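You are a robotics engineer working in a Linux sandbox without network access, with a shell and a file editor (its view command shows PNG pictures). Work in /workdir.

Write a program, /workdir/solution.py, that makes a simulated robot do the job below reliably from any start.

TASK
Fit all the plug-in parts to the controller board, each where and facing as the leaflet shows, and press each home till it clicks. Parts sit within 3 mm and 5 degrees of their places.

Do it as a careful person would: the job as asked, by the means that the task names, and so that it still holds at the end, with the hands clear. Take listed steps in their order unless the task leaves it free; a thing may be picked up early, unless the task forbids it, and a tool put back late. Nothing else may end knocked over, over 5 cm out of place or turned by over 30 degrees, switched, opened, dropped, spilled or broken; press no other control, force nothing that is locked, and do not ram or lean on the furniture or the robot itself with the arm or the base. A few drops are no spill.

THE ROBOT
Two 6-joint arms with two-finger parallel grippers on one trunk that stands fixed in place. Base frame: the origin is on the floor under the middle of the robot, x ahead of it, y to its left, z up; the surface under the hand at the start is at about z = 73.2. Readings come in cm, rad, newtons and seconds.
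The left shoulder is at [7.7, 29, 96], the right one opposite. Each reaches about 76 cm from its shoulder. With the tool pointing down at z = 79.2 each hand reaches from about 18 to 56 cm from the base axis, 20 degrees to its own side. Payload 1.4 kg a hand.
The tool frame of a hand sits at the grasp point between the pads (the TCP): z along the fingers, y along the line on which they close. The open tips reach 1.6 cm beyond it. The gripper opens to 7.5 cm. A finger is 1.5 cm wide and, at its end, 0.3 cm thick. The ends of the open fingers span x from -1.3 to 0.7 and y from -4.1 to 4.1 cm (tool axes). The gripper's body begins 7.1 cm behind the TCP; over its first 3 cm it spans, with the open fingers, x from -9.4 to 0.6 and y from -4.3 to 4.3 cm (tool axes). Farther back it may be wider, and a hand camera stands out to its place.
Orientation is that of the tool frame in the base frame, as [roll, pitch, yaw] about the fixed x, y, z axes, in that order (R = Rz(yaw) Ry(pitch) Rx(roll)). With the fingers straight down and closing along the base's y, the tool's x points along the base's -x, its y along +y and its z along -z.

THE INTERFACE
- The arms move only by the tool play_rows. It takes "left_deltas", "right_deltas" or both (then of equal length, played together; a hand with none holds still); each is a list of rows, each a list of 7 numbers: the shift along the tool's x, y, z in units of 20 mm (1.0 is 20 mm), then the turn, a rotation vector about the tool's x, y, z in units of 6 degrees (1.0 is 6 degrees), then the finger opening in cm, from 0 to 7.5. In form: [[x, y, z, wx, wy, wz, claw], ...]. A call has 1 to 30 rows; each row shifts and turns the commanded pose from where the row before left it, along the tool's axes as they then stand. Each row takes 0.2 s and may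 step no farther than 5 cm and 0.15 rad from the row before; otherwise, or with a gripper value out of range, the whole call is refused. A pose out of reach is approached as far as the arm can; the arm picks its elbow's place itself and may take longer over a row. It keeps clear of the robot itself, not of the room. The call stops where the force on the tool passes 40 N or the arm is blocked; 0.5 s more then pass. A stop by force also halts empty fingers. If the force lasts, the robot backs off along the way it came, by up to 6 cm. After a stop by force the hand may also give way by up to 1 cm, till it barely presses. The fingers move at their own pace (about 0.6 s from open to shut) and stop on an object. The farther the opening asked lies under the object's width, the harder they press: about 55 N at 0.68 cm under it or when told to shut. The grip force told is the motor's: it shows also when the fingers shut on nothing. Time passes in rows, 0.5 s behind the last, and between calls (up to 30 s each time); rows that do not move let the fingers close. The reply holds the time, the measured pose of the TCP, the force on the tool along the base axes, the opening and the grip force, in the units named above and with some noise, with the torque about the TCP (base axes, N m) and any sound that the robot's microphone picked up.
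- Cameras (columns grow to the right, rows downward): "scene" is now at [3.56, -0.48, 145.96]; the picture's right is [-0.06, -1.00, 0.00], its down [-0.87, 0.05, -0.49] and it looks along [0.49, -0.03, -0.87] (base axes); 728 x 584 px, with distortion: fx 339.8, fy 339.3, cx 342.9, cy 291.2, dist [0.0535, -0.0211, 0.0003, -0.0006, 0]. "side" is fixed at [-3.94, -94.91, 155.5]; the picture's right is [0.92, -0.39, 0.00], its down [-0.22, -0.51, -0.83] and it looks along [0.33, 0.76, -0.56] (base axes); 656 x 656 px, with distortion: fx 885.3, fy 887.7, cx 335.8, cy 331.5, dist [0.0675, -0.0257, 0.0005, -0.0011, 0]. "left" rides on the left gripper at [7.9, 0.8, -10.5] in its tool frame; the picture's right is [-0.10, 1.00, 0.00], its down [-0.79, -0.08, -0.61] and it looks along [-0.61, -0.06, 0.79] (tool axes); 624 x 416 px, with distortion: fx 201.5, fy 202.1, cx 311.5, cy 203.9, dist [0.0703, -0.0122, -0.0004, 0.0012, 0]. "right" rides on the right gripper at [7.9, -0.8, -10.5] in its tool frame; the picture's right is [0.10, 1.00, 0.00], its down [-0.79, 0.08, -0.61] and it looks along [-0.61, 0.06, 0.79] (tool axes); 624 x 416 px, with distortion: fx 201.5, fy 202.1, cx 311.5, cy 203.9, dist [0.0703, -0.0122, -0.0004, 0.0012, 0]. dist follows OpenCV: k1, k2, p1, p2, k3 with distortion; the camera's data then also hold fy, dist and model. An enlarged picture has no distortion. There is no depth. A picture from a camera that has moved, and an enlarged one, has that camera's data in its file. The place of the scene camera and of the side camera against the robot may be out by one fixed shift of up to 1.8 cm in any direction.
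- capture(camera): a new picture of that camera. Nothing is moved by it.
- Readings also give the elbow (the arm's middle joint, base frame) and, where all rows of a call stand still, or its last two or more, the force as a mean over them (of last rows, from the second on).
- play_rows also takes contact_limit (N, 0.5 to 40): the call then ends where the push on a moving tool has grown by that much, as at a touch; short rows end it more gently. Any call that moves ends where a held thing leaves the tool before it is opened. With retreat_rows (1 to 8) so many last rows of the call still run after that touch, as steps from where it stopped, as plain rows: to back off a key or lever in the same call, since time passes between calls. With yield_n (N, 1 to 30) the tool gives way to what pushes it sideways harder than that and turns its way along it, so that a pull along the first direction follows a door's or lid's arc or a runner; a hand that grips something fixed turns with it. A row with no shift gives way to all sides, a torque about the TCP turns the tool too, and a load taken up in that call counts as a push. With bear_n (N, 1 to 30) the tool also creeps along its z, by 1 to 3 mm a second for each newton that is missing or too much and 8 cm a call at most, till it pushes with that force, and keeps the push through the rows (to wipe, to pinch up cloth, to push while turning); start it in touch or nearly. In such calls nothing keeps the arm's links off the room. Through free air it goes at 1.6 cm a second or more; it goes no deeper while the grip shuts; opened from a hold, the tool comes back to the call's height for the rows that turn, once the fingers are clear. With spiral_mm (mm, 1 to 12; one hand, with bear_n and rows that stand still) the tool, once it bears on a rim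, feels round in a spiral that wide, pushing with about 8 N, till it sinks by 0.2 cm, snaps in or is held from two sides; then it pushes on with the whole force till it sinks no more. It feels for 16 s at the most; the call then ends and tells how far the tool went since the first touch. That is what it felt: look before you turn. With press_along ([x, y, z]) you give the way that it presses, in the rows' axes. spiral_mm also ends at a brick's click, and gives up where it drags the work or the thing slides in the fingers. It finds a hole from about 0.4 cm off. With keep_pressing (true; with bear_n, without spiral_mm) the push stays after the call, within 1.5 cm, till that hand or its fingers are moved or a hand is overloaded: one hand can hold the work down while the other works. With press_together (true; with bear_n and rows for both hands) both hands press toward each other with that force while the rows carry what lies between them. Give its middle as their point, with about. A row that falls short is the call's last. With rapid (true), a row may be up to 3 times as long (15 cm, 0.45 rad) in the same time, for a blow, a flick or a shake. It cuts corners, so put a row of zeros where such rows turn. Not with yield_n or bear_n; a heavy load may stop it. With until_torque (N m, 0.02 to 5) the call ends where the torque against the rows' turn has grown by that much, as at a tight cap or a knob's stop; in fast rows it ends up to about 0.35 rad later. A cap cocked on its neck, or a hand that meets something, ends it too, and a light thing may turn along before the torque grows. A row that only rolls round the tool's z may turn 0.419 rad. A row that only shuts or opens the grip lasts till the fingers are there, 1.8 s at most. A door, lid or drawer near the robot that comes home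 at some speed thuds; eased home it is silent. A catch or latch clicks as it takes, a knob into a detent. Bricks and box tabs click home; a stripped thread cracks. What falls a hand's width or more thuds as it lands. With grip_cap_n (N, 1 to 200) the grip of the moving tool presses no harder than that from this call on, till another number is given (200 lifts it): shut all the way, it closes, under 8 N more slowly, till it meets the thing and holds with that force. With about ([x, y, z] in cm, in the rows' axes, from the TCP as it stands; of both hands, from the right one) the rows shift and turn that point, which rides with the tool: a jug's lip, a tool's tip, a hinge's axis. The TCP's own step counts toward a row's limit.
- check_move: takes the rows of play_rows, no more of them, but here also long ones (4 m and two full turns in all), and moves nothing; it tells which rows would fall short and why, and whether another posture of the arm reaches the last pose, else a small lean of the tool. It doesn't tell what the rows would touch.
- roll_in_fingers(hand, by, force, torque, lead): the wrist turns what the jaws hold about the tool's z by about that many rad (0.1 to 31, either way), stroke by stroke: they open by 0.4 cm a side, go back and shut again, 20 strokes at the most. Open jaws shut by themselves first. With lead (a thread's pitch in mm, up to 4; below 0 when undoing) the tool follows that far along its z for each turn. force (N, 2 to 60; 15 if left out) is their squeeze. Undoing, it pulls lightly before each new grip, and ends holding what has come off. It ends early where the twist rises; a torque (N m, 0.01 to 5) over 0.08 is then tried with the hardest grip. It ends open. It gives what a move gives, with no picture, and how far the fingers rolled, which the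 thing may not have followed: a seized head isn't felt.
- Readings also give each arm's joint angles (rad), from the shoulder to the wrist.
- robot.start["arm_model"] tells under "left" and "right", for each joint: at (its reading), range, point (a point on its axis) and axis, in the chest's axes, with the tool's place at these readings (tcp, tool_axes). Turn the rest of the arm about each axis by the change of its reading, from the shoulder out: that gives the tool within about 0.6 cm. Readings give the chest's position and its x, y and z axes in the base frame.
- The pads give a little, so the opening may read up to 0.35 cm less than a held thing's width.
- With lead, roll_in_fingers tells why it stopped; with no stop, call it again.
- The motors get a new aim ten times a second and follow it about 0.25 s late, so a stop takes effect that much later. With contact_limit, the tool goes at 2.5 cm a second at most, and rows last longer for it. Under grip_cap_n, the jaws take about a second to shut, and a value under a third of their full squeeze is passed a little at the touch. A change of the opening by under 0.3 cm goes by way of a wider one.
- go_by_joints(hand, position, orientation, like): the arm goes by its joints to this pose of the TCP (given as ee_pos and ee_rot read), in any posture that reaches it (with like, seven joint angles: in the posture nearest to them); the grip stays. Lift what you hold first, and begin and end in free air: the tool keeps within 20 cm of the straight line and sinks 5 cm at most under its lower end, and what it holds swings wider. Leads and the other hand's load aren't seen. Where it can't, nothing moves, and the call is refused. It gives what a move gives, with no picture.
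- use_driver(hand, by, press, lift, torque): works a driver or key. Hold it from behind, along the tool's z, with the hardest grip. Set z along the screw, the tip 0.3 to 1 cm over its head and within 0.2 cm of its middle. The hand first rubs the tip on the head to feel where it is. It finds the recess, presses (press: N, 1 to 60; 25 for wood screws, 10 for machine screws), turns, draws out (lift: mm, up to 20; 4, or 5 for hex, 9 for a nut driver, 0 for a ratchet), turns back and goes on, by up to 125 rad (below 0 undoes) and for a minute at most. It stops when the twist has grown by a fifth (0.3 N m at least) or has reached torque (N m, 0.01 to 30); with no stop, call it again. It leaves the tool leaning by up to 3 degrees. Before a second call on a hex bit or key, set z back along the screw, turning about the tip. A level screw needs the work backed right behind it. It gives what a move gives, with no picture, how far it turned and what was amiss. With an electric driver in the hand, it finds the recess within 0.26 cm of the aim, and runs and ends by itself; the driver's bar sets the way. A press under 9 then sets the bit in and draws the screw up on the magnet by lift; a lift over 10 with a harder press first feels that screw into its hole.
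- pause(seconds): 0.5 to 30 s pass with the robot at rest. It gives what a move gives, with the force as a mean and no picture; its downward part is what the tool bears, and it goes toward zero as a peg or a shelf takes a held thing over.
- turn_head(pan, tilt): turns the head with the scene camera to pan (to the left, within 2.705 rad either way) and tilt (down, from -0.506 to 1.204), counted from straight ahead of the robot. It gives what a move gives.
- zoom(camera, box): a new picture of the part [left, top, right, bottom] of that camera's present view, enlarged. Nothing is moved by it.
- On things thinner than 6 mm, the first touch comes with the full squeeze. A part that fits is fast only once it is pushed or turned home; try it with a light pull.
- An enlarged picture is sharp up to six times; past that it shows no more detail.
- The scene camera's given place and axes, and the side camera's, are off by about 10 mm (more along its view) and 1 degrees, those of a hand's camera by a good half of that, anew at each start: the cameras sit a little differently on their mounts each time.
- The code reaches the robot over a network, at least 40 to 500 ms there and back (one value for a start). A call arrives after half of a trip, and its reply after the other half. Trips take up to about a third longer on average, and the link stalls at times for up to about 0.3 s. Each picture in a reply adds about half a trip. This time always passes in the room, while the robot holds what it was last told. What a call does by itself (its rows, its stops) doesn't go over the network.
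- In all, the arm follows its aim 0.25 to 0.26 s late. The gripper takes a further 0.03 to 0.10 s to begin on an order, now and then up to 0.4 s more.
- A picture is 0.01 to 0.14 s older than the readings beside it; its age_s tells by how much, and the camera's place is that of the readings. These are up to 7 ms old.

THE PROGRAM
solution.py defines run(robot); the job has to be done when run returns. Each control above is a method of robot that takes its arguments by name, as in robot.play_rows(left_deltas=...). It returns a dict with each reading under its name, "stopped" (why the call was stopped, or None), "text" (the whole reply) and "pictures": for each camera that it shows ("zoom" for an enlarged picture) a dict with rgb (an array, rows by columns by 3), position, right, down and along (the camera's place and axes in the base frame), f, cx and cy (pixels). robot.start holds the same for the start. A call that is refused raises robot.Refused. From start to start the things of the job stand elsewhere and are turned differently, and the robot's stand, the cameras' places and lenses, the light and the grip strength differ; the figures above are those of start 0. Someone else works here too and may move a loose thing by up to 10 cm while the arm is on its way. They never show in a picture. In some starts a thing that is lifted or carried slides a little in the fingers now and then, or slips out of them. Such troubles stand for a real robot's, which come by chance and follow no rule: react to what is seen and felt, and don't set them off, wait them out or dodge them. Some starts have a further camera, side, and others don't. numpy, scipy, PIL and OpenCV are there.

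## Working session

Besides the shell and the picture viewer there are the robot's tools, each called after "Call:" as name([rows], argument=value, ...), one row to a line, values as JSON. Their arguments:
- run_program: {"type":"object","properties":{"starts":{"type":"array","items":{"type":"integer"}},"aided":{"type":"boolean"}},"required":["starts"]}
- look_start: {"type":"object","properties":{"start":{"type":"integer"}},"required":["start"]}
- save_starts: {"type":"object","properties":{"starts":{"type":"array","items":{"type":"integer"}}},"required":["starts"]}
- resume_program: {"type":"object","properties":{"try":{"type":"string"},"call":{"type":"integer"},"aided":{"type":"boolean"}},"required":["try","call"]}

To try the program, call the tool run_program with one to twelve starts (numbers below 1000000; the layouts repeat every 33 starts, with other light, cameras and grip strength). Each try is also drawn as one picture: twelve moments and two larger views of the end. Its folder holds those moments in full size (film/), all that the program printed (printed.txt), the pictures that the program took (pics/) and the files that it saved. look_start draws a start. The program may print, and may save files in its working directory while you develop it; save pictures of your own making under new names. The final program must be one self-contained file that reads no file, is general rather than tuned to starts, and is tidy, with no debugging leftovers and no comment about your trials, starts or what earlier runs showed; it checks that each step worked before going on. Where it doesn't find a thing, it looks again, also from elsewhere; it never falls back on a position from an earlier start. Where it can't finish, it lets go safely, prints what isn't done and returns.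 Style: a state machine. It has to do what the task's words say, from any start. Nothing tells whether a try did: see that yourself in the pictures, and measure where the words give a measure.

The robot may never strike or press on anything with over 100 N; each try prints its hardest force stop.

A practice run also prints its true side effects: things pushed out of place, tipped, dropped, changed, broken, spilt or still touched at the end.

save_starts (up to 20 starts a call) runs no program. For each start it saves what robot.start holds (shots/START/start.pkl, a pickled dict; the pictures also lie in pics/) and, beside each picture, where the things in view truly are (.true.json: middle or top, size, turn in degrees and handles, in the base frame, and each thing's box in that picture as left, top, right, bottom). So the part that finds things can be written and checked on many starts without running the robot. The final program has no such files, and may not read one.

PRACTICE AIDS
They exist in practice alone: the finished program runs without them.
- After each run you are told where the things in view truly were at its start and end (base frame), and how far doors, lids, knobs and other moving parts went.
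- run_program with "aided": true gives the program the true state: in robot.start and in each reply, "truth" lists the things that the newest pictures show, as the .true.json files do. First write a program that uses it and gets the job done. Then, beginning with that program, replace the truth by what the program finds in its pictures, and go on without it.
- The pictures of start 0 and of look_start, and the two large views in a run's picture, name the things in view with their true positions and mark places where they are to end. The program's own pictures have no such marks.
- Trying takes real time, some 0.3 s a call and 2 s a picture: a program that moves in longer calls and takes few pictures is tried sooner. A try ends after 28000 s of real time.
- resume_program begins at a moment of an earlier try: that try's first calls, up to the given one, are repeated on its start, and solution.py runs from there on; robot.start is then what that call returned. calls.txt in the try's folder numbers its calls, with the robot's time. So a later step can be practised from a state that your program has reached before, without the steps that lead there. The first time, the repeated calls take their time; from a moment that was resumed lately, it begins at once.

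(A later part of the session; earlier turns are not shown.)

```bash
cd /workdir; cat src/arms.py src/scene.py
```

```text
from things import *

# ---------------------------------------------------------------- an arm: its errors, its moves and its camera

STIFFNESS = np.array([80.0, 80.0, 80.0, 10.0, 10.0, 10.0])
FRICTION_LAG = np.array([0.007, 0.026, 0.018, 0.017, 0.016, 0.016])
FLEX = 0.055
LINK_WEIGHTS = np.array([13.7, 9.8, 4.4, 3.9, 5.9])
HAND_PICTURE = np.array([624, 416])
# An arm's errors: joint offsets, play against the motor's pull, sag per N m, the camera's turn about the TCP, the TCP's shift.
OFFSET, PLAY, SAG, TURN, SHIFT = (slice(a, b) for a, b in ((0, 6), (6, 12), (12, 18), (18, 21), (21, 24)))
ERROR_MEAN = np.concatenate([np.zeros(6), [0.0025, 0.0, 0.0, 0.0, 0.001, 0.0003],
                             [0, 0.0008, 0.0005, 0.004, 0.004, 0], np.zeros(6)])
ERROR_SPREAD = np.concatenate([[0.015, 0.015, 0.02, 0.05, 0.05, 0.06], np.full(6, 0.001),
                               [1e-6, 0.0006, 0.0006, 0.004, 0.004, 1e-6], np.full(3, 0.012), np.full(3, 0.1)])


def gravity_torque(hand, q):
    T, points, axes = arm_chain(hand, q)
    centres = np.vstack([(points[1:4] + points[2:5]) / 2, points[4], apply(T, (-4.4, 0, -9))])
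    arm = centres[None] - points[:, None]
    torque = (axes[:, None, 1] * arm[..., 0] - axes[:, None, 0] * arm[..., 1]) * LINK_WEIGHTS / 100
    return np.triu(torque, -1).sum(1)


def point_jacobian(hand, q, point):
    """How a point that rides on the tool (base frame) moves with each joint; 3 x 6."""
    _, points, axes = arm_chain(hand, q)
    return np.cross(axes, point - points).T


class Stance:
    """What an arm's motors read at one moment, and what they were told."""

    def __init__(self, hand, read, aim):
        self.hand, self.read, self.aim = hand, read, aim
        self.pull = np.tanh((aim - read) / (0.7 * FRICTION_LAG))
        self.load = gravity_torque(hand, read)

    def joints(self, errors):
        give = errors[PLAY] * self.pull + FLEX * (self.aim - self.read)
        return self.read + errors[OFFSET] - give + errors[SAG] * self.load

    def tool(self, errors):
        return forward(self.hand, self.joints(errors)) @ pose(None, errors[SHIFT])


class Arm:
    """One arm. Its joint angles and poses are the true ones, as far as its errors are known."""

    def __init__(self, robot, hand):
        self.robot, self.hand = robot, hand
        self.errors = ERROR_MEAN.copy()
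        self.lag = np.array([-FRICTION_LAG, FRICTION_LAG])
        self.claw = 7.5
        self.told = read_pose(robot.start, hand)
        self.aim = inverse(hand, self.told)
        self.hear(robot.start)
        own = robot.start["pictures"][hand]
        self.lens = own["f"], np.array([own["cx"], own["cy"]])
        self.mount = self.told_mount = inv(self.told) @ Picture.of(own).T
        self.gains = 1.0

    def hear(self, reply):
        self.reply = reply
        coarse, fine = joints_of(reply, self.hand), inverse(self.hand, read_pose(reply, self.hand))
        self.stance = Stance(self.hand, fine if np.abs(fine - coarse).max() < 0.004 else coarse, self.aim)
        self.width = reply[self.hand + "_gripper_width"]
        self.force = np.array(reply.get(self.hand + "_mean force", reply[self.hand + "_force"]))

    @property
    def joints(self):
        return self.stance.joints(self.errors)

    @property
    def tool(self):
        return self.stance.tool(self.errors)

    def camera_on_tool(self, errors=None):
        return pose(rot((self.errors if errors is None else errors)[TURN])) @ self.mount

    def camera(self, stance=None, errors=None):
        errors = self.errors if errors is None else errors
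        return (stance or self.stance).tool(errors) @ self.camera_on_tool(errors)

    def solve(self, T):
        return inverse(self.hand, T @ pose(None, -self.errors[SHIFT]))

    def motor_angles(self, q):
        return q - self.errors[OFFSET] - self.errors[SAG] * gravity_torque(self.hand, q)

    def lead(self, way):
        """How far the aim must lie beyond the joints to keep them going the given ways (-1 or 1 each)."""
        return (1 + FLEX) * np.where(way > 0, self.lag[1], self.lag[0]) + self.errors[PLAY] * way

    def play(self, aims, claw=None, **options):
        """Give the motors these aims, a row each."""
        claws = np.broadcast_to(self.claw if claw is None else claw, len(aims))
        rows = []
        for aim, opening in zip(aims, claws):
            aim = np.clip(aim, JOINT_LOW + 0.01, JOINT_HIGH - 0.01)
            aim[2] = max(aim[2], 0.12 - FOREARM_BEND)
            goal, start = forward(self.hand, aim), self.told
            n = int(max(np.linalg.norm(goal[:3, 3] - start[:3, 3]) / 14.5, angle_between(goal, start) / 0.43)) + 1
            for k in range(1, n + 1):
                T = blend(start, goal, k / n)
                step, self.told = inv(self.told) @ T, T
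                rows.append([*(step[:3, 3] / 2).tolist(), *(rotvec(step) / math.radians(6)).tolist(), float(opening)])
            self.aim, self.claw = aim, float(opening)
        if any(np.linalg.norm(row[:3]) > 2.45 or np.linalg.norm(row[3:6]) > 1.4 for row in rows):
            options["rapid"] = True
        sounds = ""
        for k in range(0, len(rows), 30):
            reply = self.robot.play_rows(**{self.hand + "_deltas": rows[k:k + 30]}, **options)
            sounds += str(reply.get("heard", ""))
            if reply["stopped"]:
                self.told = read_pose(reply, self.hand)
                self.aim = joints_of(reply, self.hand)
            self.hear(reply)
            if reply["stopped"]:
                break
        return sounds

    def jump(self, aim):
        """Go to an aim by the robot's own planner, which also puts the commanded pose beyond doubt."""
        T = forward(self.hand, aim)
        reply = self.robot.go_by_joints(hand=self.hand, position=T[:3, 3].tolist(),
                                        orientation=Rotation.from_matrix(T[:3, :3]).as_euler("xyz").tolist())
        self.aim, self.told = np.array(aim, float), T
        self.hear(reply)

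    def move(self, path, claw=None, pace=1.0, rest=1, **options):
        """Go through the joint angles of a path, leading each joint by its friction."""
        q, aims = self.joints, []
        begin, lead = q, np.clip(self.aim - self.motor_angles(q), *(0.6 * self.lag))
        for goal in path:
            A, B = forward(self.hand, q), forward(self.hand, goal)
            n = int(max(np.linalg.norm(B[:3, 3] - A[:3, 3]) / 4.5, np.abs(goal - q).max() / 0.2) / pace) + 1
            way = np.where(np.abs(goal - q) > 0.002, np.sign(goal - q), 0)
            lead = np.where(way == 0, lead, self.lead(way))
            aims += [self.motor_angles(q + (goal - q) * k / n) + lead for k in range(1, n + 1)]
            begin, q = q, goal
        sounds = self.play(aims + aims[-1:] * rest, claw, **options)
        self.learn_lag(np.where(np.abs(q - begin) > 0.015, way, 0))
        return sounds

    def creep(self, wanted, tries=10):
        """Nudge single joints till wanted(), the change that each still needs, is zero. True if it got there."""
        extra = np.zeros(6)
        for _ in range(tries):
            change, q = wanted(), self.joints
            if not change.any():
                return True
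            way = np.sign(change)
            extra = np.where(extra * way > 0, extra, 0)
            easy = self.stance.read + np.clip(self.aim - self.stance.read, *(0.6 * self.lag))
            aim = np.where(way == 0, easy, self.motor_angles(q + change) + self.lead(way) + extra)
            self.play([aim, aim])
            extra = np.where((self.joints - q) * way < 0.4 * np.abs(change), extra + 0.0025 * way, 0)
        return not wanted().any()

    def push(self, q, point, force, rows=2):
        """Exert a force (base axes) at a point, about the joint angles q."""
        torque = point_jacobian(self.hand, q, point).T @ np.asarray(force, float) / 100
        aim = self.motor_angles(q) + self.lag.mean(0) + torque / STIFFNESS
        return self.play([(self.aim + aim) / 2] + [aim] * rows)

    def reach(self, goal, within=np.inf, **options):
        """Go straight to a tool pose, and make up for a miss of more than so much. Gives the miss that is left."""
        self.move(self.line(goal), **options)
        for _ in range(3):
            if np.linalg.norm(self.tool[:3, 3] - goal[:3, 3]) < within:
                break
            self.move([self.solve(goal)])
        return np.linalg.norm(self.tool[:3, 3] - goal[:3, 3])

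    def learn_lag(self, way):
        lag = self.aim - self.stance.read
        for j in np.flatnonzero(way):
            if 0.3 < lag[j] * way[j] / FRICTION_LAG[j] < 2.0:
                self.lag[int(way[j] > 0), j] += 0.25 * (lag[j] - self.lag[int(way[j] > 0), j])

    def line(self, goal, step=1.5):
        """Joint angles along the straight way to a tool pose."""
        start = self.tool
        n = int(max(np.linalg.norm(goal[:3, 3] - start[:3, 3]) / step, angle_between(start, goal) / 0.1)) + 1
        return [self.solve(blend(start, goal, k / n)) for k in range(1, n + 1)]

    def grip(self, claw, rows=3, **options):
        return self.play([self.aim] * rows, claw, **options)

    def look(self, target=None, zoom=3.0):
        """An enlarged picture of the hand's camera around a point (base frame), with the fingers as blockers."""
        f, centre = self.lens
        if target is not None:
            P = apply(inv(self.camera()), target)
            centre = centre + f * P[:2] / P[2]
        half = HAND_PICTURE / zoom / 2
        centre = np.clip(centre, half, HAND_PICTURE - half)
        frame = np.concatenate([centre - half, centre + half]).round().astype(int).tolist()
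        picture = Picture.of(self.robot.zoom(camera=self.hand, box=frame)["pictures"]["zoom"])
        picture.balance(self.gains)
        self.stance = Stance(self.hand, inverse(self.hand, picture.T @ inv(self.told_mount)), self.aim)
        picture.stance, picture.width = self.stance, self.width
        self.add_fingers(picture)
        return picture

    def add_fingers(self, picture):
        hulls = gripper_hulls(inv(self.camera_on_tool()), picture.width)
        picture.blockers = hulls[:1] + hulls[len(BODY_HULLS):]

    def find_fingers(self, pictures):
        """Correct the camera's place on the tool by where the open fingers lie in these pictures."""
        ends = np.repeat(FINGER_OUTLINE[:-1], 4, axis=0)
        along = np.repeat(np.diff(FINGER_OUTLINE, axis=0), 4, axis=0)
        outline = ends + along * np.tile((0.15, 0.38, 0.62, 0.85), len(FINGER_OUTLINE) - 1)[:, None]
        V = inv(self.mount)
        sets = []
        for picture in pictures:
            for side in (-1, 1):
                Q = apply(V, outline * (1, side, 1) + (0, side * picture.width / 2, 0))
                t = picture.project(Q + 0.01 * (along * (1, side, 1)) @ V[:3, :3].T) - picture.project(Q)
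                sets.append((picture, Q, side * t[:, ::-1] * (-1, 1) / np.linalg.norm(t, axis=1, keepdims=True)))

        def contrast(shifts):
            total = 0.0
            for picture, Q, inward in sets:
                uv = picture.project(Q + shifts[:, None])
                outside, inside = (picture.sample(uv + s * gap * inward) for s in (-1, 1))
                dark = 1 / (1 + (inside.max(-1) / 130) ** 6) / (1 + (np.ptp(inside, axis=-1) / 30) ** 4)
                step = np.linalg.norm(outside - inside, axis=-1)
                total = total + (dark * step / (step + 40)).mean(1)
            return total / len(sets)

        shift = np.zeros(3)
        for spans, counts in (((1.2, 1.2, 1.8), (25, 25, 13)), ((0.12, 0.12, 0.36), (9, 9, 13)), ((0.04, 0.04, 0.1), (9, 9, 11))):
            gap = max(1.5, 1.2 * spans[0] / counts[0] * pictures[0].f / 13)
            grid = np.stack(np.meshgrid(*(np.linspace(-s, s, n) for s, n in zip(spans, counts))), -1).reshape(-1, 3)
            scores = contrast(shift + grid)
            shift = shift + grid[np.argmax(scores)]
        self.mount = inv(shifted(V, shift))
        return scores.max(), shift


class Calibration:
    """The board's pose and both arms' errors, fitted to all sights of the board from the hands."""

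    def __init__(self, arms, board):
        self.arms, self.first_guess, self.board, self.sights = arms, board, board, []
        self.state = np.zeros(4 + 24 * len(arms))
        self.spread = np.concatenate([(0.05, 1.5, 1.5, 0.3)] + [ERROR_SPREAD] * len(arms))

    def add(self, arm, picture, fitted):
        """Take in the board's fitted pose in a hand's picture."""
        doubt = 4 * np.linalg.inv(fitted.information + 1e-6 * np.eye(6))
        doubt += np.linalg.inv(information(0.0015, 0.035))
        self.sights.append((arm, picture.stance, fitted.T, np.linalg.cholesky(np.linalg.inv(doubt)).T))
        self.solve()

    def fix_board(self):
        """Keep the board's pose as it is from now on."""
        self.first_guess, self.state[:4], self.spread[:4] = self.board, 0.0, 1e-4

    def solve(self):
        for _ in range(3):
            H = np.diag(1 / self.spread ** 2)
            b = -H @ self.state
            for arm, stance, seen, weight in self.sights:
                miss, J = self.system(arm, stance, seen)
                miss, J = weight @ miss, weight @ J
                trust = 1 / (1 + miss @ miss / 40)
                H += trust * J.T @ J
                b += trust * J.T @ miss
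            self.state += np.linalg.solve(H, b)
            self.board = pose(rz(self.state[0]) @ self.first_guess[:3, :3], self.first_guess[:3, 3] + self.state[1:4])
            for k, arm in enumerate(self.arms):
                arm.errors = ERROR_MEAN + self.state[4 + 24 * k:28 + 24 * k]

    def system(self, arm, stance, seen):
        """How far the board is seen from where it is expected, and how that expectation changes with the state."""
        flange, points, axes = arm_chain(arm.hand, stance.joints(arm.errors))
        tool = flange @ pose(None, arm.errors[SHIFT])
        V = inv(tool @ arm.camera_on_tool())
        centre = apply(self.board, BOARD.centre)

        def turns(axes, points):
            return np.hstack([axes, np.cross(axes, centre - points)]).T

        joints, R = turns(axes, points), tool[:3, :3]
        J = np.zeros((6, len(self.state)))
        J[:, :1] = turns(np.array([[0.0, 0.0, 1.0]]), self.board[:3, 3])
        J[3:, 1:4] = np.eye(3)
        k = 4 + 24 * self.arms.index(arm)
        J[:, k:k + 24] = -np.hstack([joints, -joints * stance.pull, joints * stance.load, turns(R.T, tool[:3, 3]),
                                     np.vstack([np.zeros((3, 3)), R])])
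        return pose_error(seen, V @ self.board, BOARD.centre), np.vstack([V[:3, :3] @ J[:3], V[:3, :3] @ J[3:]])
from arms import *

# ---------------------------------------------------------------- the bench as the head's camera shows it

TABLE_GUESS = 73.2
SURVEY_F = 1650.0


def stitch(tiles):
    """One picture from enlarged pictures that share a camera pose."""
    spans = np.array([[-t.c / t.f, (t.size - 1 - t.c) / t.f] for t in tiles]) * SURVEY_F
    centre = -np.floor(spans[:, 0].min(0))
    width, height = (np.ceil(spans[:, 1].max(0)) + centre + 1).astype(int)
    rgb = np.zeros((height, width, 3), np.uint8)
    for t in tiles:
        s = SURVEY_F / t.f
        M = np.column_stack([s * np.eye(2), centre - s * t.c])
        seen = cv2.warpAffine(np.ones(t.rgb.shape[:2], np.uint8), M, (width, height), flags=cv2.INTER_NEAREST) > 0
        rgb[seen] = cv2.warpAffine(t.rgb, M, (width, height), flags=cv2.INTER_CUBIC, borderMode=cv2.BORDER_REPLICATE)[seen]
    return Picture(rgb, SURVEY_F, *centre, tiles[0].T)


def from_above(picture, camera, z, low, high, cell):
    """The picture laid onto the level plane z: rows go along the base's x, columns along its y."""
    x, y = np.meshgrid(*(np.arange(a, b, cell) + cell / 2 for a, b in zip(low, high)), indexing="ij")
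    return picture.sample(picture.project(apply(inv(camera), np.stack([x, y, np.full_like(x, z)], -1))))


def find_board(picture):
    """The board's fitted pose in the camera's frame."""
    low, cell, z = np.array([15.0, -45.0]), 0.3, TABLE_GUESS + BOARD_HEIGHT
    rgb = from_above(picture, picture.T, z, low, (70, 45), cell)
    green = ((rgb[..., 1] > 1.6 * rgb[..., 0]) & (rgb[..., 1] > 1.25 * rgb[..., 2])).astype(np.float32)
    x, y = np.meshgrid(*[np.arange(-45, 46) * cell] * 2, indexing="ij")
    found = []
    for yaw in np.radians(np.arange(-180, 0, 4)):
        beyond = np.maximum(np.abs(x * math.cos(yaw) + y * math.sin(yaw)) - 9, np.abs(y * math.cos(yaw) - x * math.sin(yaw)) - 6.1)
        shape = np.where(beyond < -1.2, 0.4, np.where(beyond < 0, 1.0, -1.0 * (beyond < 1.5)))
        score = cv2.filter2D(green, -1, shape.astype(np.float32), borderType=cv2.BORDER_CONSTANT)
        found.append((score.max(), yaw, low + cell * (np.array(np.unravel_index(score.argmax(), score.shape)) + 0.5)))
    _, yaw, middle = max(found, key=lambda f: f[0])
    tries = [find_near(BOARD, picture, inv(picture.T) @ pose(rz(yaw + turn), (*middle, z)), 24, (-0.04, 0, 0.04),
                       information(0.03, 2.0), 4.0) for turn in (0, math.pi)]
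    return max(tries, key=lambda f: f.support)


def white_gains(picture, C):
    """The colour gains that bring the board's white parts to their usual shade; None if too few are in view."""
    uv = grid(np.zeros(2), picture.size, 3).reshape(-1, 2)
    uv = uv[within(picture, BOARD, C, uv)]
    rays = picture.rays(uv)
    depth, hit, face = BOARD.cast(C, rays)
    white = (hit >= 0) & (BOARD.material[hit] == MATERIAL_INDEX["white"]) & (face == 5)
    white[white] = ~picture.hidden(rays[white] * depth[white, None])
    if white.sum() < 40:
        return None
    u, v = uv[white].astype(int).T
    rgb = picture.rgb[v, u].astype(float)
    level = rgb.sum(1)
    return 200 / np.median(rgb[(level >= np.percentile(level, 55)) & (level <= np.percentile(level, 90))], axis=0)


def grid(low, high, step):
    return np.stack(np.meshgrid(*(np.arange(a, b, step) for a, b in zip(low, high))), -1)


def within(picture, model, C, uv):
    corners = picture.project(apply(C, model.outline))
    return np.all((uv >= corners.min(0)) & (uv <= corners.max(0)), axis=-1)


class Relief:
    """A map of the greatest height over each spot of the table."""

    LOW, SHAPE, CELL = np.array([5.0, -68.0]), (820, 1360), 0.1

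    def __init__(self, heights):
        self.heights, self.grown = heights, {}

    def with_things(self, things):
        heights = self.heights.copy()
        for thing in things:
            window, tops = thing.tops()
            np.maximum(heights[window], tops, out=heights[window])
        return Relief(heights)

    def heights_at(self, x, y, margin=0.0):
        """The greatest height within a margin of each spot."""
        if margin not in self.grown:
            n = 2 * round(margin / self.CELL) + 1
            self.grown[margin] = cv2.dilate(self.heights, cv2.getStructuringElement(cv2.MORPH_ELLIPSE, (n, n))).ravel()
        rows, columns = (np.clip((v - float(low)) / self.CELL, 0, n - 1).astype(np.int32)
                         for v, low, n in zip((x, y), self.LOW, self.SHAPE))
        return self.grown[margin][rows * self.SHAPE[1] + columns]

    def at(self, P, margin=0.0):
        return self.heights_at(P[..., 0], P[..., 1], margin)


class Thing:
    """A model at a pose T; that of a rough thing tells only what room it takes, not how it looks."""

    def __init__(self, model, T, rough=False):
        self.model, self.T, self.rough, self.mapped = model, T, rough, (None,)

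    @property
    def middle(self):
        return apply(self.T, self.model.centre)

    def tops(self):
        """The window of the relief map that the thing covers, and its heights there."""
        if self.mapped[0] is not self.T:
            cells = (apply(self.T, self.model.outline)[:, :2] - Relief.LOW) / Relief.CELL
            low, high = (np.clip(c, 0, Relief.SHAPE).astype(int) for c in (cells.min(0), cells.max(0) + 1))
            spots = Relief.LOW + (grid(low, high, 1).transpose(1, 0, 2) + 0.5) * Relief.CELL
            eye = self.middle + (0, 0, 500)
            rays = np.concatenate([(spots - eye[:2]) / 500, -np.ones(spots.shape[:2] + (1,))], -1)
            depth = self.model.depths(shifted(self.T, -eye), rays.reshape(-1, 3)).reshape(spots.shape[:2])
            self.mapped = self.T, np.s_[low[0]:high[0], low[1]:high[1]], (eye[2] - depth).astype(np.float32)
        return self.mapped[1:]


class Part(Thing):
    """A plug-in part. T is None while its place is unknown; ghosts are places where it was wrongly thought to be."""

    def __init__(self, kind):
        super().__init__(kind.model, None)
        self.kind, self.ghosts, self.score, self.moves = kind, [], 0.0, 0


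class Bench:
    """What stands still: the table, the board, and the foams, trays and leaflets around it."""

    FOAM_HEIGHT, CLUTTER_HEIGHT, LEAFLET_LEAN, CELL = 1.5, 3.0, 0.32, 0.2

    def __init__(self, picture, camera, board):
        self.board, self.table = Thing(BOARD, board), board[2, 3] - BOARD_HEIGHT
        self.view = picture, camera
        r, g, b = np.moveaxis(self.from_above(self.FOAM_HEIGHT), 2, 0)
        self.foams = self.blocks((r > 1.22 * g) & (r < 1.7 * g) & (b > g) & (r > 120), "pink", 100, self.FOAM_HEIGHT)
        self.others = (self.blocks((r > 2.2 * g) & (r > 2.2 * b) & (g < 1.4 * b), "red", 25, self.CLUTTER_HEIGHT) +
                       self.blocks((g > 2.2 * b) & (r > g) & (r < 1.45 * g), "yellow", 17, self.CLUTTER_HEIGHT) +
                       self.leaflets())
        self.things = [self.board] + self.foams + self.others
        self.relief = Relief(np.full(Relief.SHAPE, self.table, np.float32)).with_things(self.things)

    def in_foam(self, point):
        return any(np.all(np.abs(apply(inv(foam.T), point)[:2]) < foam.model.high[:2]) for foam in self.foams)

    def from_above(self, height):
        high = Relief.LOW + np.array(Relief.SHAPE) * Relief.CELL
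        return from_above(*self.view, self.table + height, Relief.LOW, high, self.CELL)

    def regions(self, mask, least_area):
        """The corners (base frame) of the hulls around a mask's large regions."""
        mask = cv2.morphologyEx(mask.astype(np.uint8), cv2.MORPH_OPEN, np.ones((3, 3)))
        outlines = cv2.findContours(mask, cv2.RETR_EXTERNAL, cv2.CHAIN_APPROX_SIMPLE)[0]
        return [Relief.LOW + (cv2.approxPolyDP(cv2.convexHull(c), 1.0, True)[:, 0, ::-1] + 0.5) * self.CELL
                for c in outlines if cv2.contourArea(c) * self.CELL ** 2 > least_area]

    def blocks(self, mask, material, least_area, height):
        found = []
        for corners in self.regions(mask, least_area):
            middle, size, turn = cv2.minAreaRect(corners.astype(np.float32))
            if middle[0] > self.board.T[0, 3] - 18 and max(size) < 30:
                model = Model([box(0, 0, size[0] + self.CELL, size[1] + self.CELL, 0, height, material)])
                found.append(Thing(model, pose(rz(math.radians(turn)), (*middle, self.table)), material != "pink"))
        return found

    def leaflets(self):
        rgb = self.from_above(0)
        found = []
        for corners in self.regions((rgb.min(2) > 110) & (np.ptp(rgb, axis=2) < 0.13 * rgb.max(2)), 60):
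            edges = [(a, b) for a, b in zip(corners, np.roll(corners, 1, axis=0))
                     if abs(b[1] - a[1]) > 1.5 * abs(b[0] - a[0]) and self.board.T[0, 3] < (a[0] + b[0]) / 2 < corners[:, 0].mean()]
            if edges:
                a, b = sorted(max(edges, key=lambda e: abs(e[1][1] - e[0][1])), key=lambda p: -p[1])
                R = rz(math.atan2(b[1] - a[1], b[0] - a[0])) @ rx(-self.LEAFLET_LEAN)
                model = Model([box(0, 0.4, np.linalg.norm(b - a) + 1.5, 1.4, 0, 29, "white")])
                found.append(Thing(model, pose(R, (*(a + b) / 2, self.table)), True))
        return found
```

```bash
cd /workdir; cat src/finder.py src/moves.py
```

```text
from scene import *

# ---------------------------------------------------------------- finding a part in a picture

ANY_SHADE, UPPER_SHADE, SIDE_SHADE = np.array([(0.3, 1.2), (1.9, 1.0), (0.7, 0.55)], np.float32)
SUNK = 1.1
BLACK = MATERIAL_INDEX["black"]


def likeness(misfit):
    return 1 / (1 + (misfit / 1.1) ** 3)


def render(model, T, C, rays):
    """The depth along each ray and the look of what it meets: twice the material, plus one on an upper face."""
    depth, hit, face = model.cast(C, rays)
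    upper = T[2, face // 2] * (2 * (face % 2) - 1) > 0.6
    return depth, np.where(hit >= 0, 2 * model.material[hit] + upper, -1)


class Evidence:
    """For a grid over part of a picture: how much better each material explains it than what is known to be there."""

    def __init__(self, picture, camera, low, high, step, known, distance):
        self.picture, self.camera, self.step = picture, camera, step
        self.uv = grid(low, high, step)
        self.rays = picture.rays(self.uv)
        self.rgb = sum(picture.sample(self.uv + 0.25 * step * np.array(d)) for d in ((1, 1), (1, -1), (-1, 1), (-1, -1))) / 4
        self.depth, look = np.full(self.uv.shape[:2], np.inf), np.full(self.uv.shape[:2], -1)
        self.blind = ~picture.inside(self.uv) | (self.rgb.max(2) < 1)
        for thing in known:
            C = inv(camera) @ thing.T
            near = within(picture, thing.model, C, self.uv)
            if near.any():
                depth, looks = render(thing.model, thing.T, C, self.rays[near])
                look[near] = np.where(depth < self.depth[near], looks, look[near])
                self.depth[near] = np.minimum(depth, self.depth[near])
                self.blind[near] |= np.isfinite(depth) & thing.rough
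        for blocker, C in picture.blockers:
            self.blind |= np.isfinite(blocker.depths(C, self.rays.reshape(-1, 3))).reshape(self.blind.shape)
        around = self.surroundings(picture.f / distance)
        self.bounce = 0.65 + 0.35 * around[0] / (around[0] @ GREY + 1)[..., None]
        self.usual = np.max([likeness(1.7 * tint_misfit(self.rgb, colour, ANY_SHADE, 0.2)) for colour in around], axis=0)
        self.usual = np.maximum(self.usual, self.stripes(distance))
        self.usual[cv2.erode((look >= 0).astype(np.uint8), np.ones((3, 3))) > 0] = 0
        for k in np.unique(look[look >= 0]):
            near = cv2.dilate((look == k).astype(np.uint8), np.ones((3, 3))) > 0
            shade = SHADES[k // 2] * (1 if k % 2 else SIDE_SHADE)
            misfit = tint_misfit(self.rgb[near], COLOURS[k // 2], shade, 0.25)
            self.usual[near] = np.maximum(self.usual[near], likeness(misfit * (1.5 if k % 2 else 0.9)))
        self.foam, self.gains = look == 2 * MATERIAL_INDEX["pink"] + 1, {}

    def surroundings(self, pixels_per_cm):
        """The prevailing colours at three places around each point."""
        picture = self.picture
        if picture.backdrop is None:
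            shrink = int(pixels_per_cm / 3) + 1
            small = np.minimum(picture.image[shrink // 2::shrink, shrink // 2::shrink], 255).astype(np.uint8)
            padded = cv2.copyMakeBorder(small, *[20] * 4, cv2.BORDER_REFLECT)
            picture.backdrop = cv2.medianBlur(padded, 27)[20:-20, 20:-20].astype(np.float32), shrink
        small, shrink = picture.backdrop
        return [cv2.remap(small, (self.uv / shrink + side).astype(np.float32), None, cv2.INTER_LINEAR,
                          borderMode=cv2.BORDER_REPLICATE) for side in ((0, 3), (6, -4), (-6, -4))]

    def stripes(self, distance):
        """How well each point is explained as part of a long seam or edge of the table."""
        V = inv(self.camera)
        P = self.rays * np.minimum((TABLE_GUESS - self.camera[2, 3]) / np.minimum(self.rays @ self.camera[2, :3], -1e-3),
                                   3 * distance)[..., None]
        best = 0
        for axis in V[:3, :2].T:
            ends = [self.picture.sample(self.picture.project(P + d * axis)) for d in (-9.0, 9.0)]
            best = np.maximum(best, np.minimum(*(likeness(1.7 * tint_misfit(self.rgb, c, ANY_SHADE, 0.2)) for c in ends)))
        return best

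    def gain(self, material, upper):
        if (material, upper) not in self.gains:
            colour = COLOURS[material] if upper else COLOURS[material] * self.bounce
            like = likeness(tint_misfit(self.rgb, colour, SHADES[material] * (UPPER_SHADE if upper else SIDE_SHADE)))
            self.gains[material, upper] = np.where(self.blind, 0, like - np.maximum(self.usual, 0.3)).astype(np.float32)
        return self.gains[material, upper]

    def surplus(self, material):
        return np.maximum(np.maximum(self.gain(material, 0), self.gain(material, 1)), 0)


def spots(evidence, kind, shares, distance, allowed, count):
    """The pixels around which patches of a part's size and of these colours are left unexplained."""
    sigma = 0.4 * kind.model.radius * evidence.picture.f / distance / evidence.step
    amount = 1.0
    for material, share in shares.items():
        surplus = evidence.surplus(material) * allowed
        patches = cv2.GaussianBlur(surplus, (0, 0), sigma) - cv2.GaussianBlur(surplus, (0, 0), 2.5 * sigma)
        amount = amount * (np.maximum(patches, 0) + 0.005) ** (share ** 0.5 / sum(s ** 0.5 for s in shares.values()))
    found, least = [], max(0.1 * amount.max(), 0.012)
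    while len(found) < count and amount.max() > least:
        v, u = np.unravel_index(amount.argmax(), amount.shape)
        found.append(evidence.uv[v, u])
        cv2.circle(amount, (int(u), int(v)), int(2.4 * sigma), 0, -1)
    return found


class Sighting:
    """A part's pose in the base frame, with how well its areas and its edges agree with the picture."""

    def __init__(self, T, areas, edges):
        self.T, self.areas, self.edges, self.score = T, areas, edges, areas + edges


class Search:
    """The search for one kind of part around a pixel, in every way that it can lie."""

    def __init__(self, kind, picture, camera, pixel, bench, known):
        self.kind, self.model, self.picture, self.camera, self.known = kind, kind.model, picture, camera, known
        self.ray = camera[:3, :3] @ picture.rays(pixel)
        distance = (bench.table + 1.5 - camera[2, 3]) / self.ray[2]
        self.cell = self.model.radius ** 0.7 / 17
        self.play = int(0.45 * self.model.radius / self.cell)
        step = self.cell * picture.f / distance
        half = (1.45 * self.model.radius / self.cell + self.play + 4) * step
        self.seen = Evidence(picture, camera, pixel - half, pixel + half, step, known, distance)
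        self.gains = np.zeros((2 * len(MATERIALS) + 1,) + self.seen.depth.shape, np.float32)
        for m in np.unique(self.model.material):
            self.gains[2 * m:2 * m + 2] = self.seen.gain(m, 0), self.seen.gain(m, 1)
        self.gains[-1] = -0.5 * self.seen.surplus(kind.colour)
        if kind.colour == BLACK:
            self.gains[2 * BLACK:2 * BLACK + 2] = np.minimum(self.gains[2 * BLACK:2 * BLACK + 2], 0.15)
        a, b, c = self.model.high - self.model.low
        self.area = (a * b + b * c + a * c) / 3
        self.floors = self.find_floors(bench)

    def on_ray(self, z, ray=None):
        ray = self.ray if ray is None else ray
        return self.camera[:3, 3] + ray * (z - self.camera[2, 3]) / ray[2]

    def find_floors(self, bench):
        """The heights of the surfaces that the part may lie on here."""
        around = grid((-0.8, -0.8), (0.9, 0.9), 0.2).reshape(-1, 2)
        floors = []
        for z in bench.table + np.array([0.0, 0.8, Bench.FOAM_HEIGHT, BOARD_HEIGHT, BOARD_HEIGHT + 0.9]):
            heights = np.concatenate([bench.relief.at(self.on_ray(z + h)[:2] + around) for h in (0.3, 1.2)])
            if np.mean(np.abs(heights - z) < 0.25) > 0.08:
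                floors.append(z)
        return [(z, z > bench.table + 1.2) for z in floors or [bench.table]]

    def rate(self, T, play):
        """How well the areas agree at the best small shift of the pose T, and the pose so shifted."""
        seen, C = self.seen, inv(self.camera) @ T
        corners = (self.picture.project(apply(C, self.model.outline)) - seen.uv[0, 0]) / seen.step
        limits = np.array(seen.depth.shape[::-1]) - play
        (u0, v0), (u1, v1) = (np.clip(c, play, limits).astype(int) for c in (corners.min(0) - 2, corners.max(0) + 4))
        if min(u1 - u0, v1 - v0) < 3:
            return -1.0, T
        depth, look = (a.reshape(v1 - v0, -1) for a in render(self.model, T, C, seen.rays[v0:v1, u0:u1].reshape(-1, 3)))
        v, u = np.nonzero(cv2.dilate((look >= 0).astype(np.uint8), np.ones((5, 5))))
        look, depth = look[v, u], np.where(look >= 0, depth, 0)[v, u]
        shifts = grid((-play, -play), (play + 1, play + 1), 2 if play > 3 else 1).reshape(-1, 2)
        v, u = v + v0 + shifts[:, 1:], u + u0 + shifts[:, :1]
        scores = (self.gains[look, v, u] * (depth < seen.depth[v, u] + 0.05)).sum(1) * self.cell ** 2 / self.area
        middle = apply(C, self.model.centre)
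        ray = self.picture.rays(self.picture.project(middle) + seen.step * shifts[scores.argmax()])
        middle = apply(T, self.model.centre)
        return scores.max(), shifted(T, self.on_ray(middle[2], self.camera[:3, :3] @ ray) - middle)

    def lying(self, R, floor, ray=None):
        """The pose with the turn R, its middle on the ray and its lowest point on the floor."""
        z = floor - ((self.model.corners - self.model.centre) @ R[2]).min()
        return pose(R, self.on_ray(z, ray) - R @ self.model.centre)

    def climb(self, score, T, floor):
        for step in (0.2, 0.2, 0.2, 0.1, 0.1):
            ray = apply(T, self.model.centre) - self.camera[:3, 3]
            tries = [self.rate(self.lying(rot(s * step * axis) @ T[:3, :3], floor, ray), 2) for axis in np.eye(3) for s in (-1, 1)]
            score, T = max(tries + [(score + 0.01, T)], key=lambda t: t[0])
        return T

    def polish(self, T, firm):
        """Fit the edges from the pose T on; firm keeps its tilt."""
        picture, V = self.picture, inv(self.camera)
        blockers, picture.blockers = picture.blockers, picture.blockers + [
            (thing.model, V @ thing.T) for thing in self.known
            if np.linalg.norm(thing.middle - T[:3, 3]) < thing.model.radius + self.model.radius + 2]
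        tilt, first = 0.03 if firm else 0.2, max(2.5, 1.8 * self.seen.step)
        got = fit(self.model, [(picture, self.camera)], T, (first, 0.7 * first, 2.5, 2, 2),
                  (T, information((tilt, tilt, 0.5), (2, 2, 0.15 if firm else 0.4))), max(2.5, self.seen.step))
        picture.blockers = blockers
        return Sighting(got.T, self.rate(got.T, 0)[0], got.support * min(1.0, got.count / 40))

    def best(self, keep=5):
        """The best sightings, the best one first."""
        tries = []
        for k, rest in enumerate(self.kind.rests):
            floors = [z for z, _ in self.floors] + [z - SUNK for z, soft in self.floors if soft and k == 0]
            for floor in floors:
                for yaw in np.arange(0, math.pi * (1 if self.kind.reversible and abs(rest[2, 2]) > 0.9 else 2), math.pi / 9):
                    tries.append((*self.rate(self.lying(rz(yaw) @ rest, floor), self.play), floor))
        tries.sort(key=lambda t: -t[0])
        chosen = []
        for score, T, floor in tries:
            if len(chosen) < keep and all(angle_between(T, c[1]) > 0.6 or abs(floor - c[2]) > 0.5 for c in chosen):
                chosen.append((*self.rate(T, 2), floor))
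        found = [self.polish(T, True) for _, T, _ in chosen]
        if max(s.edges for s in found) < 0.7:
            for sighting in (self.polish(self.climb(*c), False) for c in chosen):
                sighting.score -= 0.06
                found.append(sighting)
        return sorted(found, key=lambda s: -s.score)


class Sweep:
    """The search for several parts all over a picture."""

    SURE, DOUBTFUL = 1.08, 0.6

    def __init__(self, picture, camera, bench, known, distance):
        self.picture, self.camera, self.bench, self.distance = picture, camera, bench, distance
        self.known, self.tried = bench.things + known, []
        step = max(2, round(0.15 * picture.f / distance))
        self.seen = Evidence(picture, camera, np.zeros(2), picture.size, step, self.known, distance)
        rays = self.seen.rays @ camera[:3, :3].T
        P = camera[:3, 3] + rays * (bench.table - camera[2, 3]) / np.minimum(rays[..., 2:], -1e-3)
        x, y, _ = np.moveaxis(apply(inv(bench.board.T), P), 2, 0)
        self.allowed = (np.abs(x) < 52) & (y > -23) & (P[..., 0] < 78)

    def claim(self, thing):
        self.known.append(thing)
        C = inv(self.camera) @ thing.T
        near = within(self.picture, thing.model, C, self.seen.uv)
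        self.allowed[near] &= ~np.isfinite(thing.model.depths(C, self.seen.rays[near]))

    def confirm(self, part):
        """Whether a part is still seen in its pose."""
        V, distance = inv(self.camera), np.linalg.norm(part.middle - self.camera[:3, 3])
        search = Search(part.kind, self.picture, self.camera, self.picture.project(apply(V, part.middle)), self.bench, self.known)
        start = self.camera @ best_shift(part.model, self.picture, V @ part.T, 0.6 * self.picture.f / distance, 3.0)
        sighting = search.polish(start, True)
        if sighting.score < 0.95 or angle_between(sighting.T, part.T) > 0.2:
            return False
        self.claim(part)
        return True

    def pixels(self, kind, thorough):
        """Where to search for a kind of part; for a drab one in the foams first."""
        plain = [{m: 1.0} for m in kind.shares if m != BLACK]
        tries = [(shares, self.allowed, 4) for shares in plain] if thorough else [(kind.shares, self.allowed, 3)]
        if kind.drab and not thorough:
            tries.insert(0, (plain[0], self.allowed & self.seen.foam, 1))
        for shares, allowed, count in tries:
            for pixel in spots(self.seen, kind, shares, self.distance, allowed, count):
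                if not any(k is kind and np.linalg.norm(p - pixel) < 4 * self.seen.step for k, p in self.tried):
                    self.tried.append((kind, pixel))
                    yield pixel

    def sightings(self, part, thorough):
        for pixel in self.pixels(part.kind, thorough):
            sighting = Search(part.kind, self.picture, self.camera, pixel, self.bench, self.known).best(4)[0]
            middle = apply(sighting.T, part.model.centre)
            if sighting.T[2, 2] > 0.95:
                sighting.score += 0.2 if self.bench.in_foam(middle) else 0.06
            if all(np.linalg.norm(middle - p) > 1.2 for p in part.ghosts):
                yield sighting

    def find(self, parts):
        """Set the poses of the parts that are seen; gives those that are not."""
        missing, doubtful = sorted(parts, key=lambda part: (part.kind.drab, -part.model.radius)), []
        for thorough in (False, True):
            for part in list(missing):
                for sighting in self.sightings(part, thorough):
                    if sighting.score > self.SURE + 0.2 * part.kind.drab:
                        part.T, part.score = sighting.T, sighting.score
                        self.claim(part)
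                        missing.remove(part)
                        break
                    doubtful.append((sighting, part.kind))
        for sighting, kind in sorted(doubtful, key=lambda d: -d[0].score):
            part, middle = next((p for p in missing if p.kind is kind), None), apply(sighting.T, kind.model.centre)
            taken = any(np.linalg.norm(thing.middle - middle) < 1.5 for thing in self.known if isinstance(thing, Part))
            if part is not None and sighting.score > self.DOUBTFUL and not taken:
                part.T, part.score = sighting.T, sighting.score
                self.claim(part)
                missing.remove(part)
        return missing
from plan import *

# ---------------------------------------------------------------- moves and looks that the job's states share

PARK = np.array([-0.8, -0.1, 1.75, 1.25, 0.0, 0.0])
TRAVEL_HEIGHT = 9.0
UP = np.array([0.0, 0.0, 1.0])
ALL_POINTS = np.vstack([TIP_POINTS[::4], BODY_POINTS])


class Trouble(Exception):
    """A step has not worked; the job lets go and looks afresh."""


def back(T, distance):
    return T @ pose(None, (0, 0, -distance))


def within_limits(arm, q):
    low, high = JOINT_LOW + arm.errors[OFFSET] + 0.03, JOINT_HIGH + arm.errors[OFFSET] - 0.03
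    low[2] = 0.2 - FOREARM_BEND
    return np.clip(q, low, high)


def room_along(arm, other, relief, path, load):
    """The least room that a gripper and its load (points in tool axes) have along a way through joint angles."""
    tools = np.array([forward(arm.hand, a + (b - a) * s) for a, b in zip(path, path[1:])
                      for s in np.linspace(0, 1, int(np.abs(b - a).max() / 0.05) + 2)])
    points = np.vstack([ALL_POINTS, np.pad(load, ((0, 0), (0, 1)))]).astype(np.float32)
    x, y, z = placed_points(inv(other.tool) @ tools, arm.claw, points)
    gaps = [hull.gap(x, y, z) for hull in BODY_HULLS] + [hull.gap(x, np.abs(y) - other.width / 2, z) for hull in FINGER_HULLS[1]]
    return min(clearance(relief, tools, arm.claw, points, 1.0).min(), np.min(gaps))


def travel(arm, other, relief, table, goal, load=np.zeros((0, 3)), **options):
    """Go to a tool pose, over the things on the table and round the other gripper."""
    def above(T, height):
        return within_limits(arm, arm.solve(shifted(T, UP * max(table + height - T[2, 3], 0))))

    start, end, ways = arm.joints, within_limits(arm, arm.solve(goal)), []
    for cost, height in enumerate((0, TRAVEL_HEIGHT, TRAVEL_HEIGHT + 4, TRAVEL_HEIGHT + 9)):
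        a, b = above(arm.tool, height), above(goal, height)
        ways.append((cost, [a, b]))
        for extra, detour in enumerate(((0, -0.25, 0.1), (-0.25, -0.25, 0.2), (-0.5, -0.5, 0.3))):
            ways.append((cost + extra + 1.5, [a, (a + b) / 2 + (*detour, 0, 0, 0), b]))
    enough = min(2.5, *(room_along(arm, other, relief, [q, q], load) - 0.2 for q in (start, end)))
    best = -np.inf, None
    for _, way in sorted(ways, key=lambda w: w[0]):
        path = [start] + [q for q in way if min(np.abs(q - start).max(), np.abs(q - end).max()) > 0.02] + [end]
        inner = [start + (path[1] - start) * min(1, 0.12 / np.abs(path[1] - start).max()), *path[1:-1],
                 end + (path[-2] - end) * min(1, 0.12 / np.abs(path[-2] - end).max())] if np.abs(end - start).max() > 0.3 else None
        room = room_along(arm, other, relief, path, load) - enough
        if inner is not None:
            room = min(room, room_along(arm, other, relief, inner, load) - min(enough + 1.0, 2.5))
        best = max(best, (room, path), key=lambda found: found[0])
        if room >= 0:
            break
    arm.move(best[1][1:], **options)


def board_views(arm, bench):
    """Tool poses from which a hand's camera has the whole board before it, with joints as unlike as may be."""
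    views = []
    for yaw, lean, side in itertools.product(np.radians(np.arange(-150, 151, 30)), (-0.35, 0, 0.35), (-0.35, 0, 0.35)):
        R = rz(yaw) @ ry(math.pi - lean) @ rx(side)
        T = pose(R, bench.board.T[:3, 3] - R @ apply(arm.mount, (0, 0, 27)) + R[:, 0] * 4)
        q = arm.solve(T)
        if joint_margin(q) > 0.15 and clearance(bench.relief, T[None], 7.5, ALL_POINTS, 4.0)[0] > 5:
            views.append((T, q))
    chosen = [views.pop(int(np.argmax([joint_margin(q) - 0.2 * abs(q[5]) for _, q in views])))]
    while views and len(chosen) < 7:
        apart = [min(np.linalg.norm((q - p) * (1, 1, 1, 1, 1, 0.5)) for _, p in chosen) for _, q in views]
        chosen.append(views.pop(int(np.argmax(apart))))
    return [T for T, _ in chosen]


def zoom_for(model, distance):
    return float(np.clip(0.8 * distance / (model.radius + 2.0), 2.0, 4.5))


def locate(arm, part, bench, others):
    """A part's pose as a hand's camera sees it near its expected place; None if it isn't there."""
    distance = np.linalg.norm(part.middle - arm.camera()[:3, 3])
    picture = arm.look(part.middle, zoom_for(part.model, distance))
    camera, model, known = arm.camera(), part.model, bench.things + others
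    V = inv(camera)
    start = camera @ best_shift(model, picture, V @ part.T, 1.2 * picture.f / distance)
    middle = apply(start, model.centre)
    search = Search(part.kind, picture, camera, picture.project(apply(V, middle)), bench, known)
    found = [search.polish(T, False) for T in (start, turned(start, math.pi * start[:3, 2], middle))]
    found[0].score += 0.04
    if max(s.score for s in found) < 1.25 or max(s.edges for s in found) < 0.72:
        sweep = Sweep(picture, camera, bench, others, distance)
        for pixel in [picture.project(apply(V, part.middle))] + list(sweep.pixels(part.kind, False))[:2]:
            search = Search(part.kind, picture, camera, pixel, bench, known)
            found.append(search.polish(search.best()[0].T, False))
            found[-1].score -= 0.06 + 0.03 * np.linalg.norm(apply(found[-1].T, model.centre) - part.middle)
    best = max(found, key=lambda s: s.score)
    part.score = best.score
    return best.T if best.score > 0.75 else None


class Hold:
    """A part in an arm's fingers, with its pose C in that hand's camera."""

    def __init__(self, arm, part, grasp, T):
        """T is where the part was as the fingers closed; they square it up and bring it to their middle."""
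        self.arm, self.part, self.grasp, self.lay = arm, part, grasp, part.T
        P = inv(arm.tool) @ T
        contact = apply(P, grasp.contact[0])
        across = P[:3, :3] @ grasp.G[0, :3, 1]
        P = shifted(turned(P, np.cross(across, (0, 1, 0)), contact), (0, -contact[1], 0))
        self.C = self.anchor = inv(arm.camera_on_tool()) @ P
        self.width, self.support = arm.width, None

    @property
    def T(self):
        return self.arm.camera() @ self.C

    @property
    def G(self):
        """The tool's pose in the part's frame."""
        return inv(self.arm.camera_on_tool() @ self.C)

    @property
    def load(self):
        return apply(inv(self.G), self.part.model.outline)

    def firmness(self, turn, shift):
        """The information that the pads give: they let the part turn and slide only in their own plane."""
        R = np.kron(np.eye(2), self.arm.camera_on_tool()[:3, :3])
        return R.T @ information((0.02, turn, 0.02), (shift, 0.08, shift)) @ R

    def see(self, picture):
        """Follow the part in a picture of its hand's camera. False if it isn't in the fingers."""
        model, views, tool = self.part.model, [(picture, np.eye(4))], inv(self.arm.camera_on_tool())
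        best = fit(model, views, self.C, (7, 4, 3, 2, 2), (self.anchor, self.firmness(0.03, 0.15)))
        if self.support is None or best.support < 0.85 * self.support:
            contact, reach = apply(self.C, self.grasp.contact[0]), 0.7 * picture.f / 14
            for angle in (0, 0.1, -0.1, 0.22, -0.22, 0.4, -0.4):
                start = best_shift(model, picture, turned(self.C, angle * tool[:3, 1], contact), reach)
                start = shifted(start, -tool[:3, 1] * (tool[:3, 1] @ (apply(start, self.grasp.contact[0]) - contact)) * 0.5)
                got = fit(model, views, start, (7, 4, 3, 2, 2), (start, self.firmness(0.08, 0.25)))
                if got.support > best.support + 0.06 and got.count > 0.5 * best.count:
                    best, self.anchor = got, got.T
                if best.support > 0.7:
                    break
            if self.support is None:
                self.anchor = best.T
            self.support = best.support
        self.C = best.T
        picture.blockers.append((model, self.C))
        return best.support > 0.33


def board_in(model, picture, C, place, reach):
    """The board's fitted pose in a hand's picture. It is turned as in C, with its point place within reach of there."""
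    distance = apply(C, place)[2]
    shift = apply(best_shift(model, picture, C, reach * picture.f / distance), place) - apply(C, place)
    start = shifted(C, shift)
    return fit(model, [(picture, np.eye(4))], start, (6, 4, 2.5, 2), (start, information(0.005, 0.25)))


def land(hold, rim):
    """Bring the pins over the socket with the wrist, and lower them onto it with the shoulder alone.

    Gives the joint angles at the touch."""
    arm, span = hold.arm, np.linalg.norm(hold.part.kind.feet, axis=1).max()

    def outlook():
        T = hold.T
        J, axes = point_jacobian(arm.hand, arm.joints, T[:3, 3]), arm_chain(arm.hand, arm.joints)[2]
        J = np.vstack([J, span * axes[:, 2]])
        off = np.append(T[:3, 3] - rim[:3, 3], span * rotvec(T @ inv(rim))[2])
        fall = J[:, 1] / J[2, 1]
        return (off - fall * off[2])[[0, 1, 3]], (J - np.outer(fall, J[2]))[[0, 1, 3]], off[2] / J[2, 1], J[2, 1]

    def wanted():
        miss, slide = outlook()[:2]
        change = np.zeros(6)
        change[3:] = np.linalg.solve(slide[:, 3:], -miss)
        return np.where(np.abs(change) * np.linalg.norm(slide, axis=0) > 0.045, change, 0)

    arm.creep(wanted, 6)
    height, rate = outlook()[2:]
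    q = arm.joints - height * np.eye(6)[1]
    aim = arm.stance.read + np.clip(arm.aim - arm.stance.read, *(0.6 * arm.lag))
    aim[1] = arm.motor_angles(q)[1] + arm.lead(np.ones(6))[1] - 0.5 / rate
    arm.play([aim] * 2)
    return q
```

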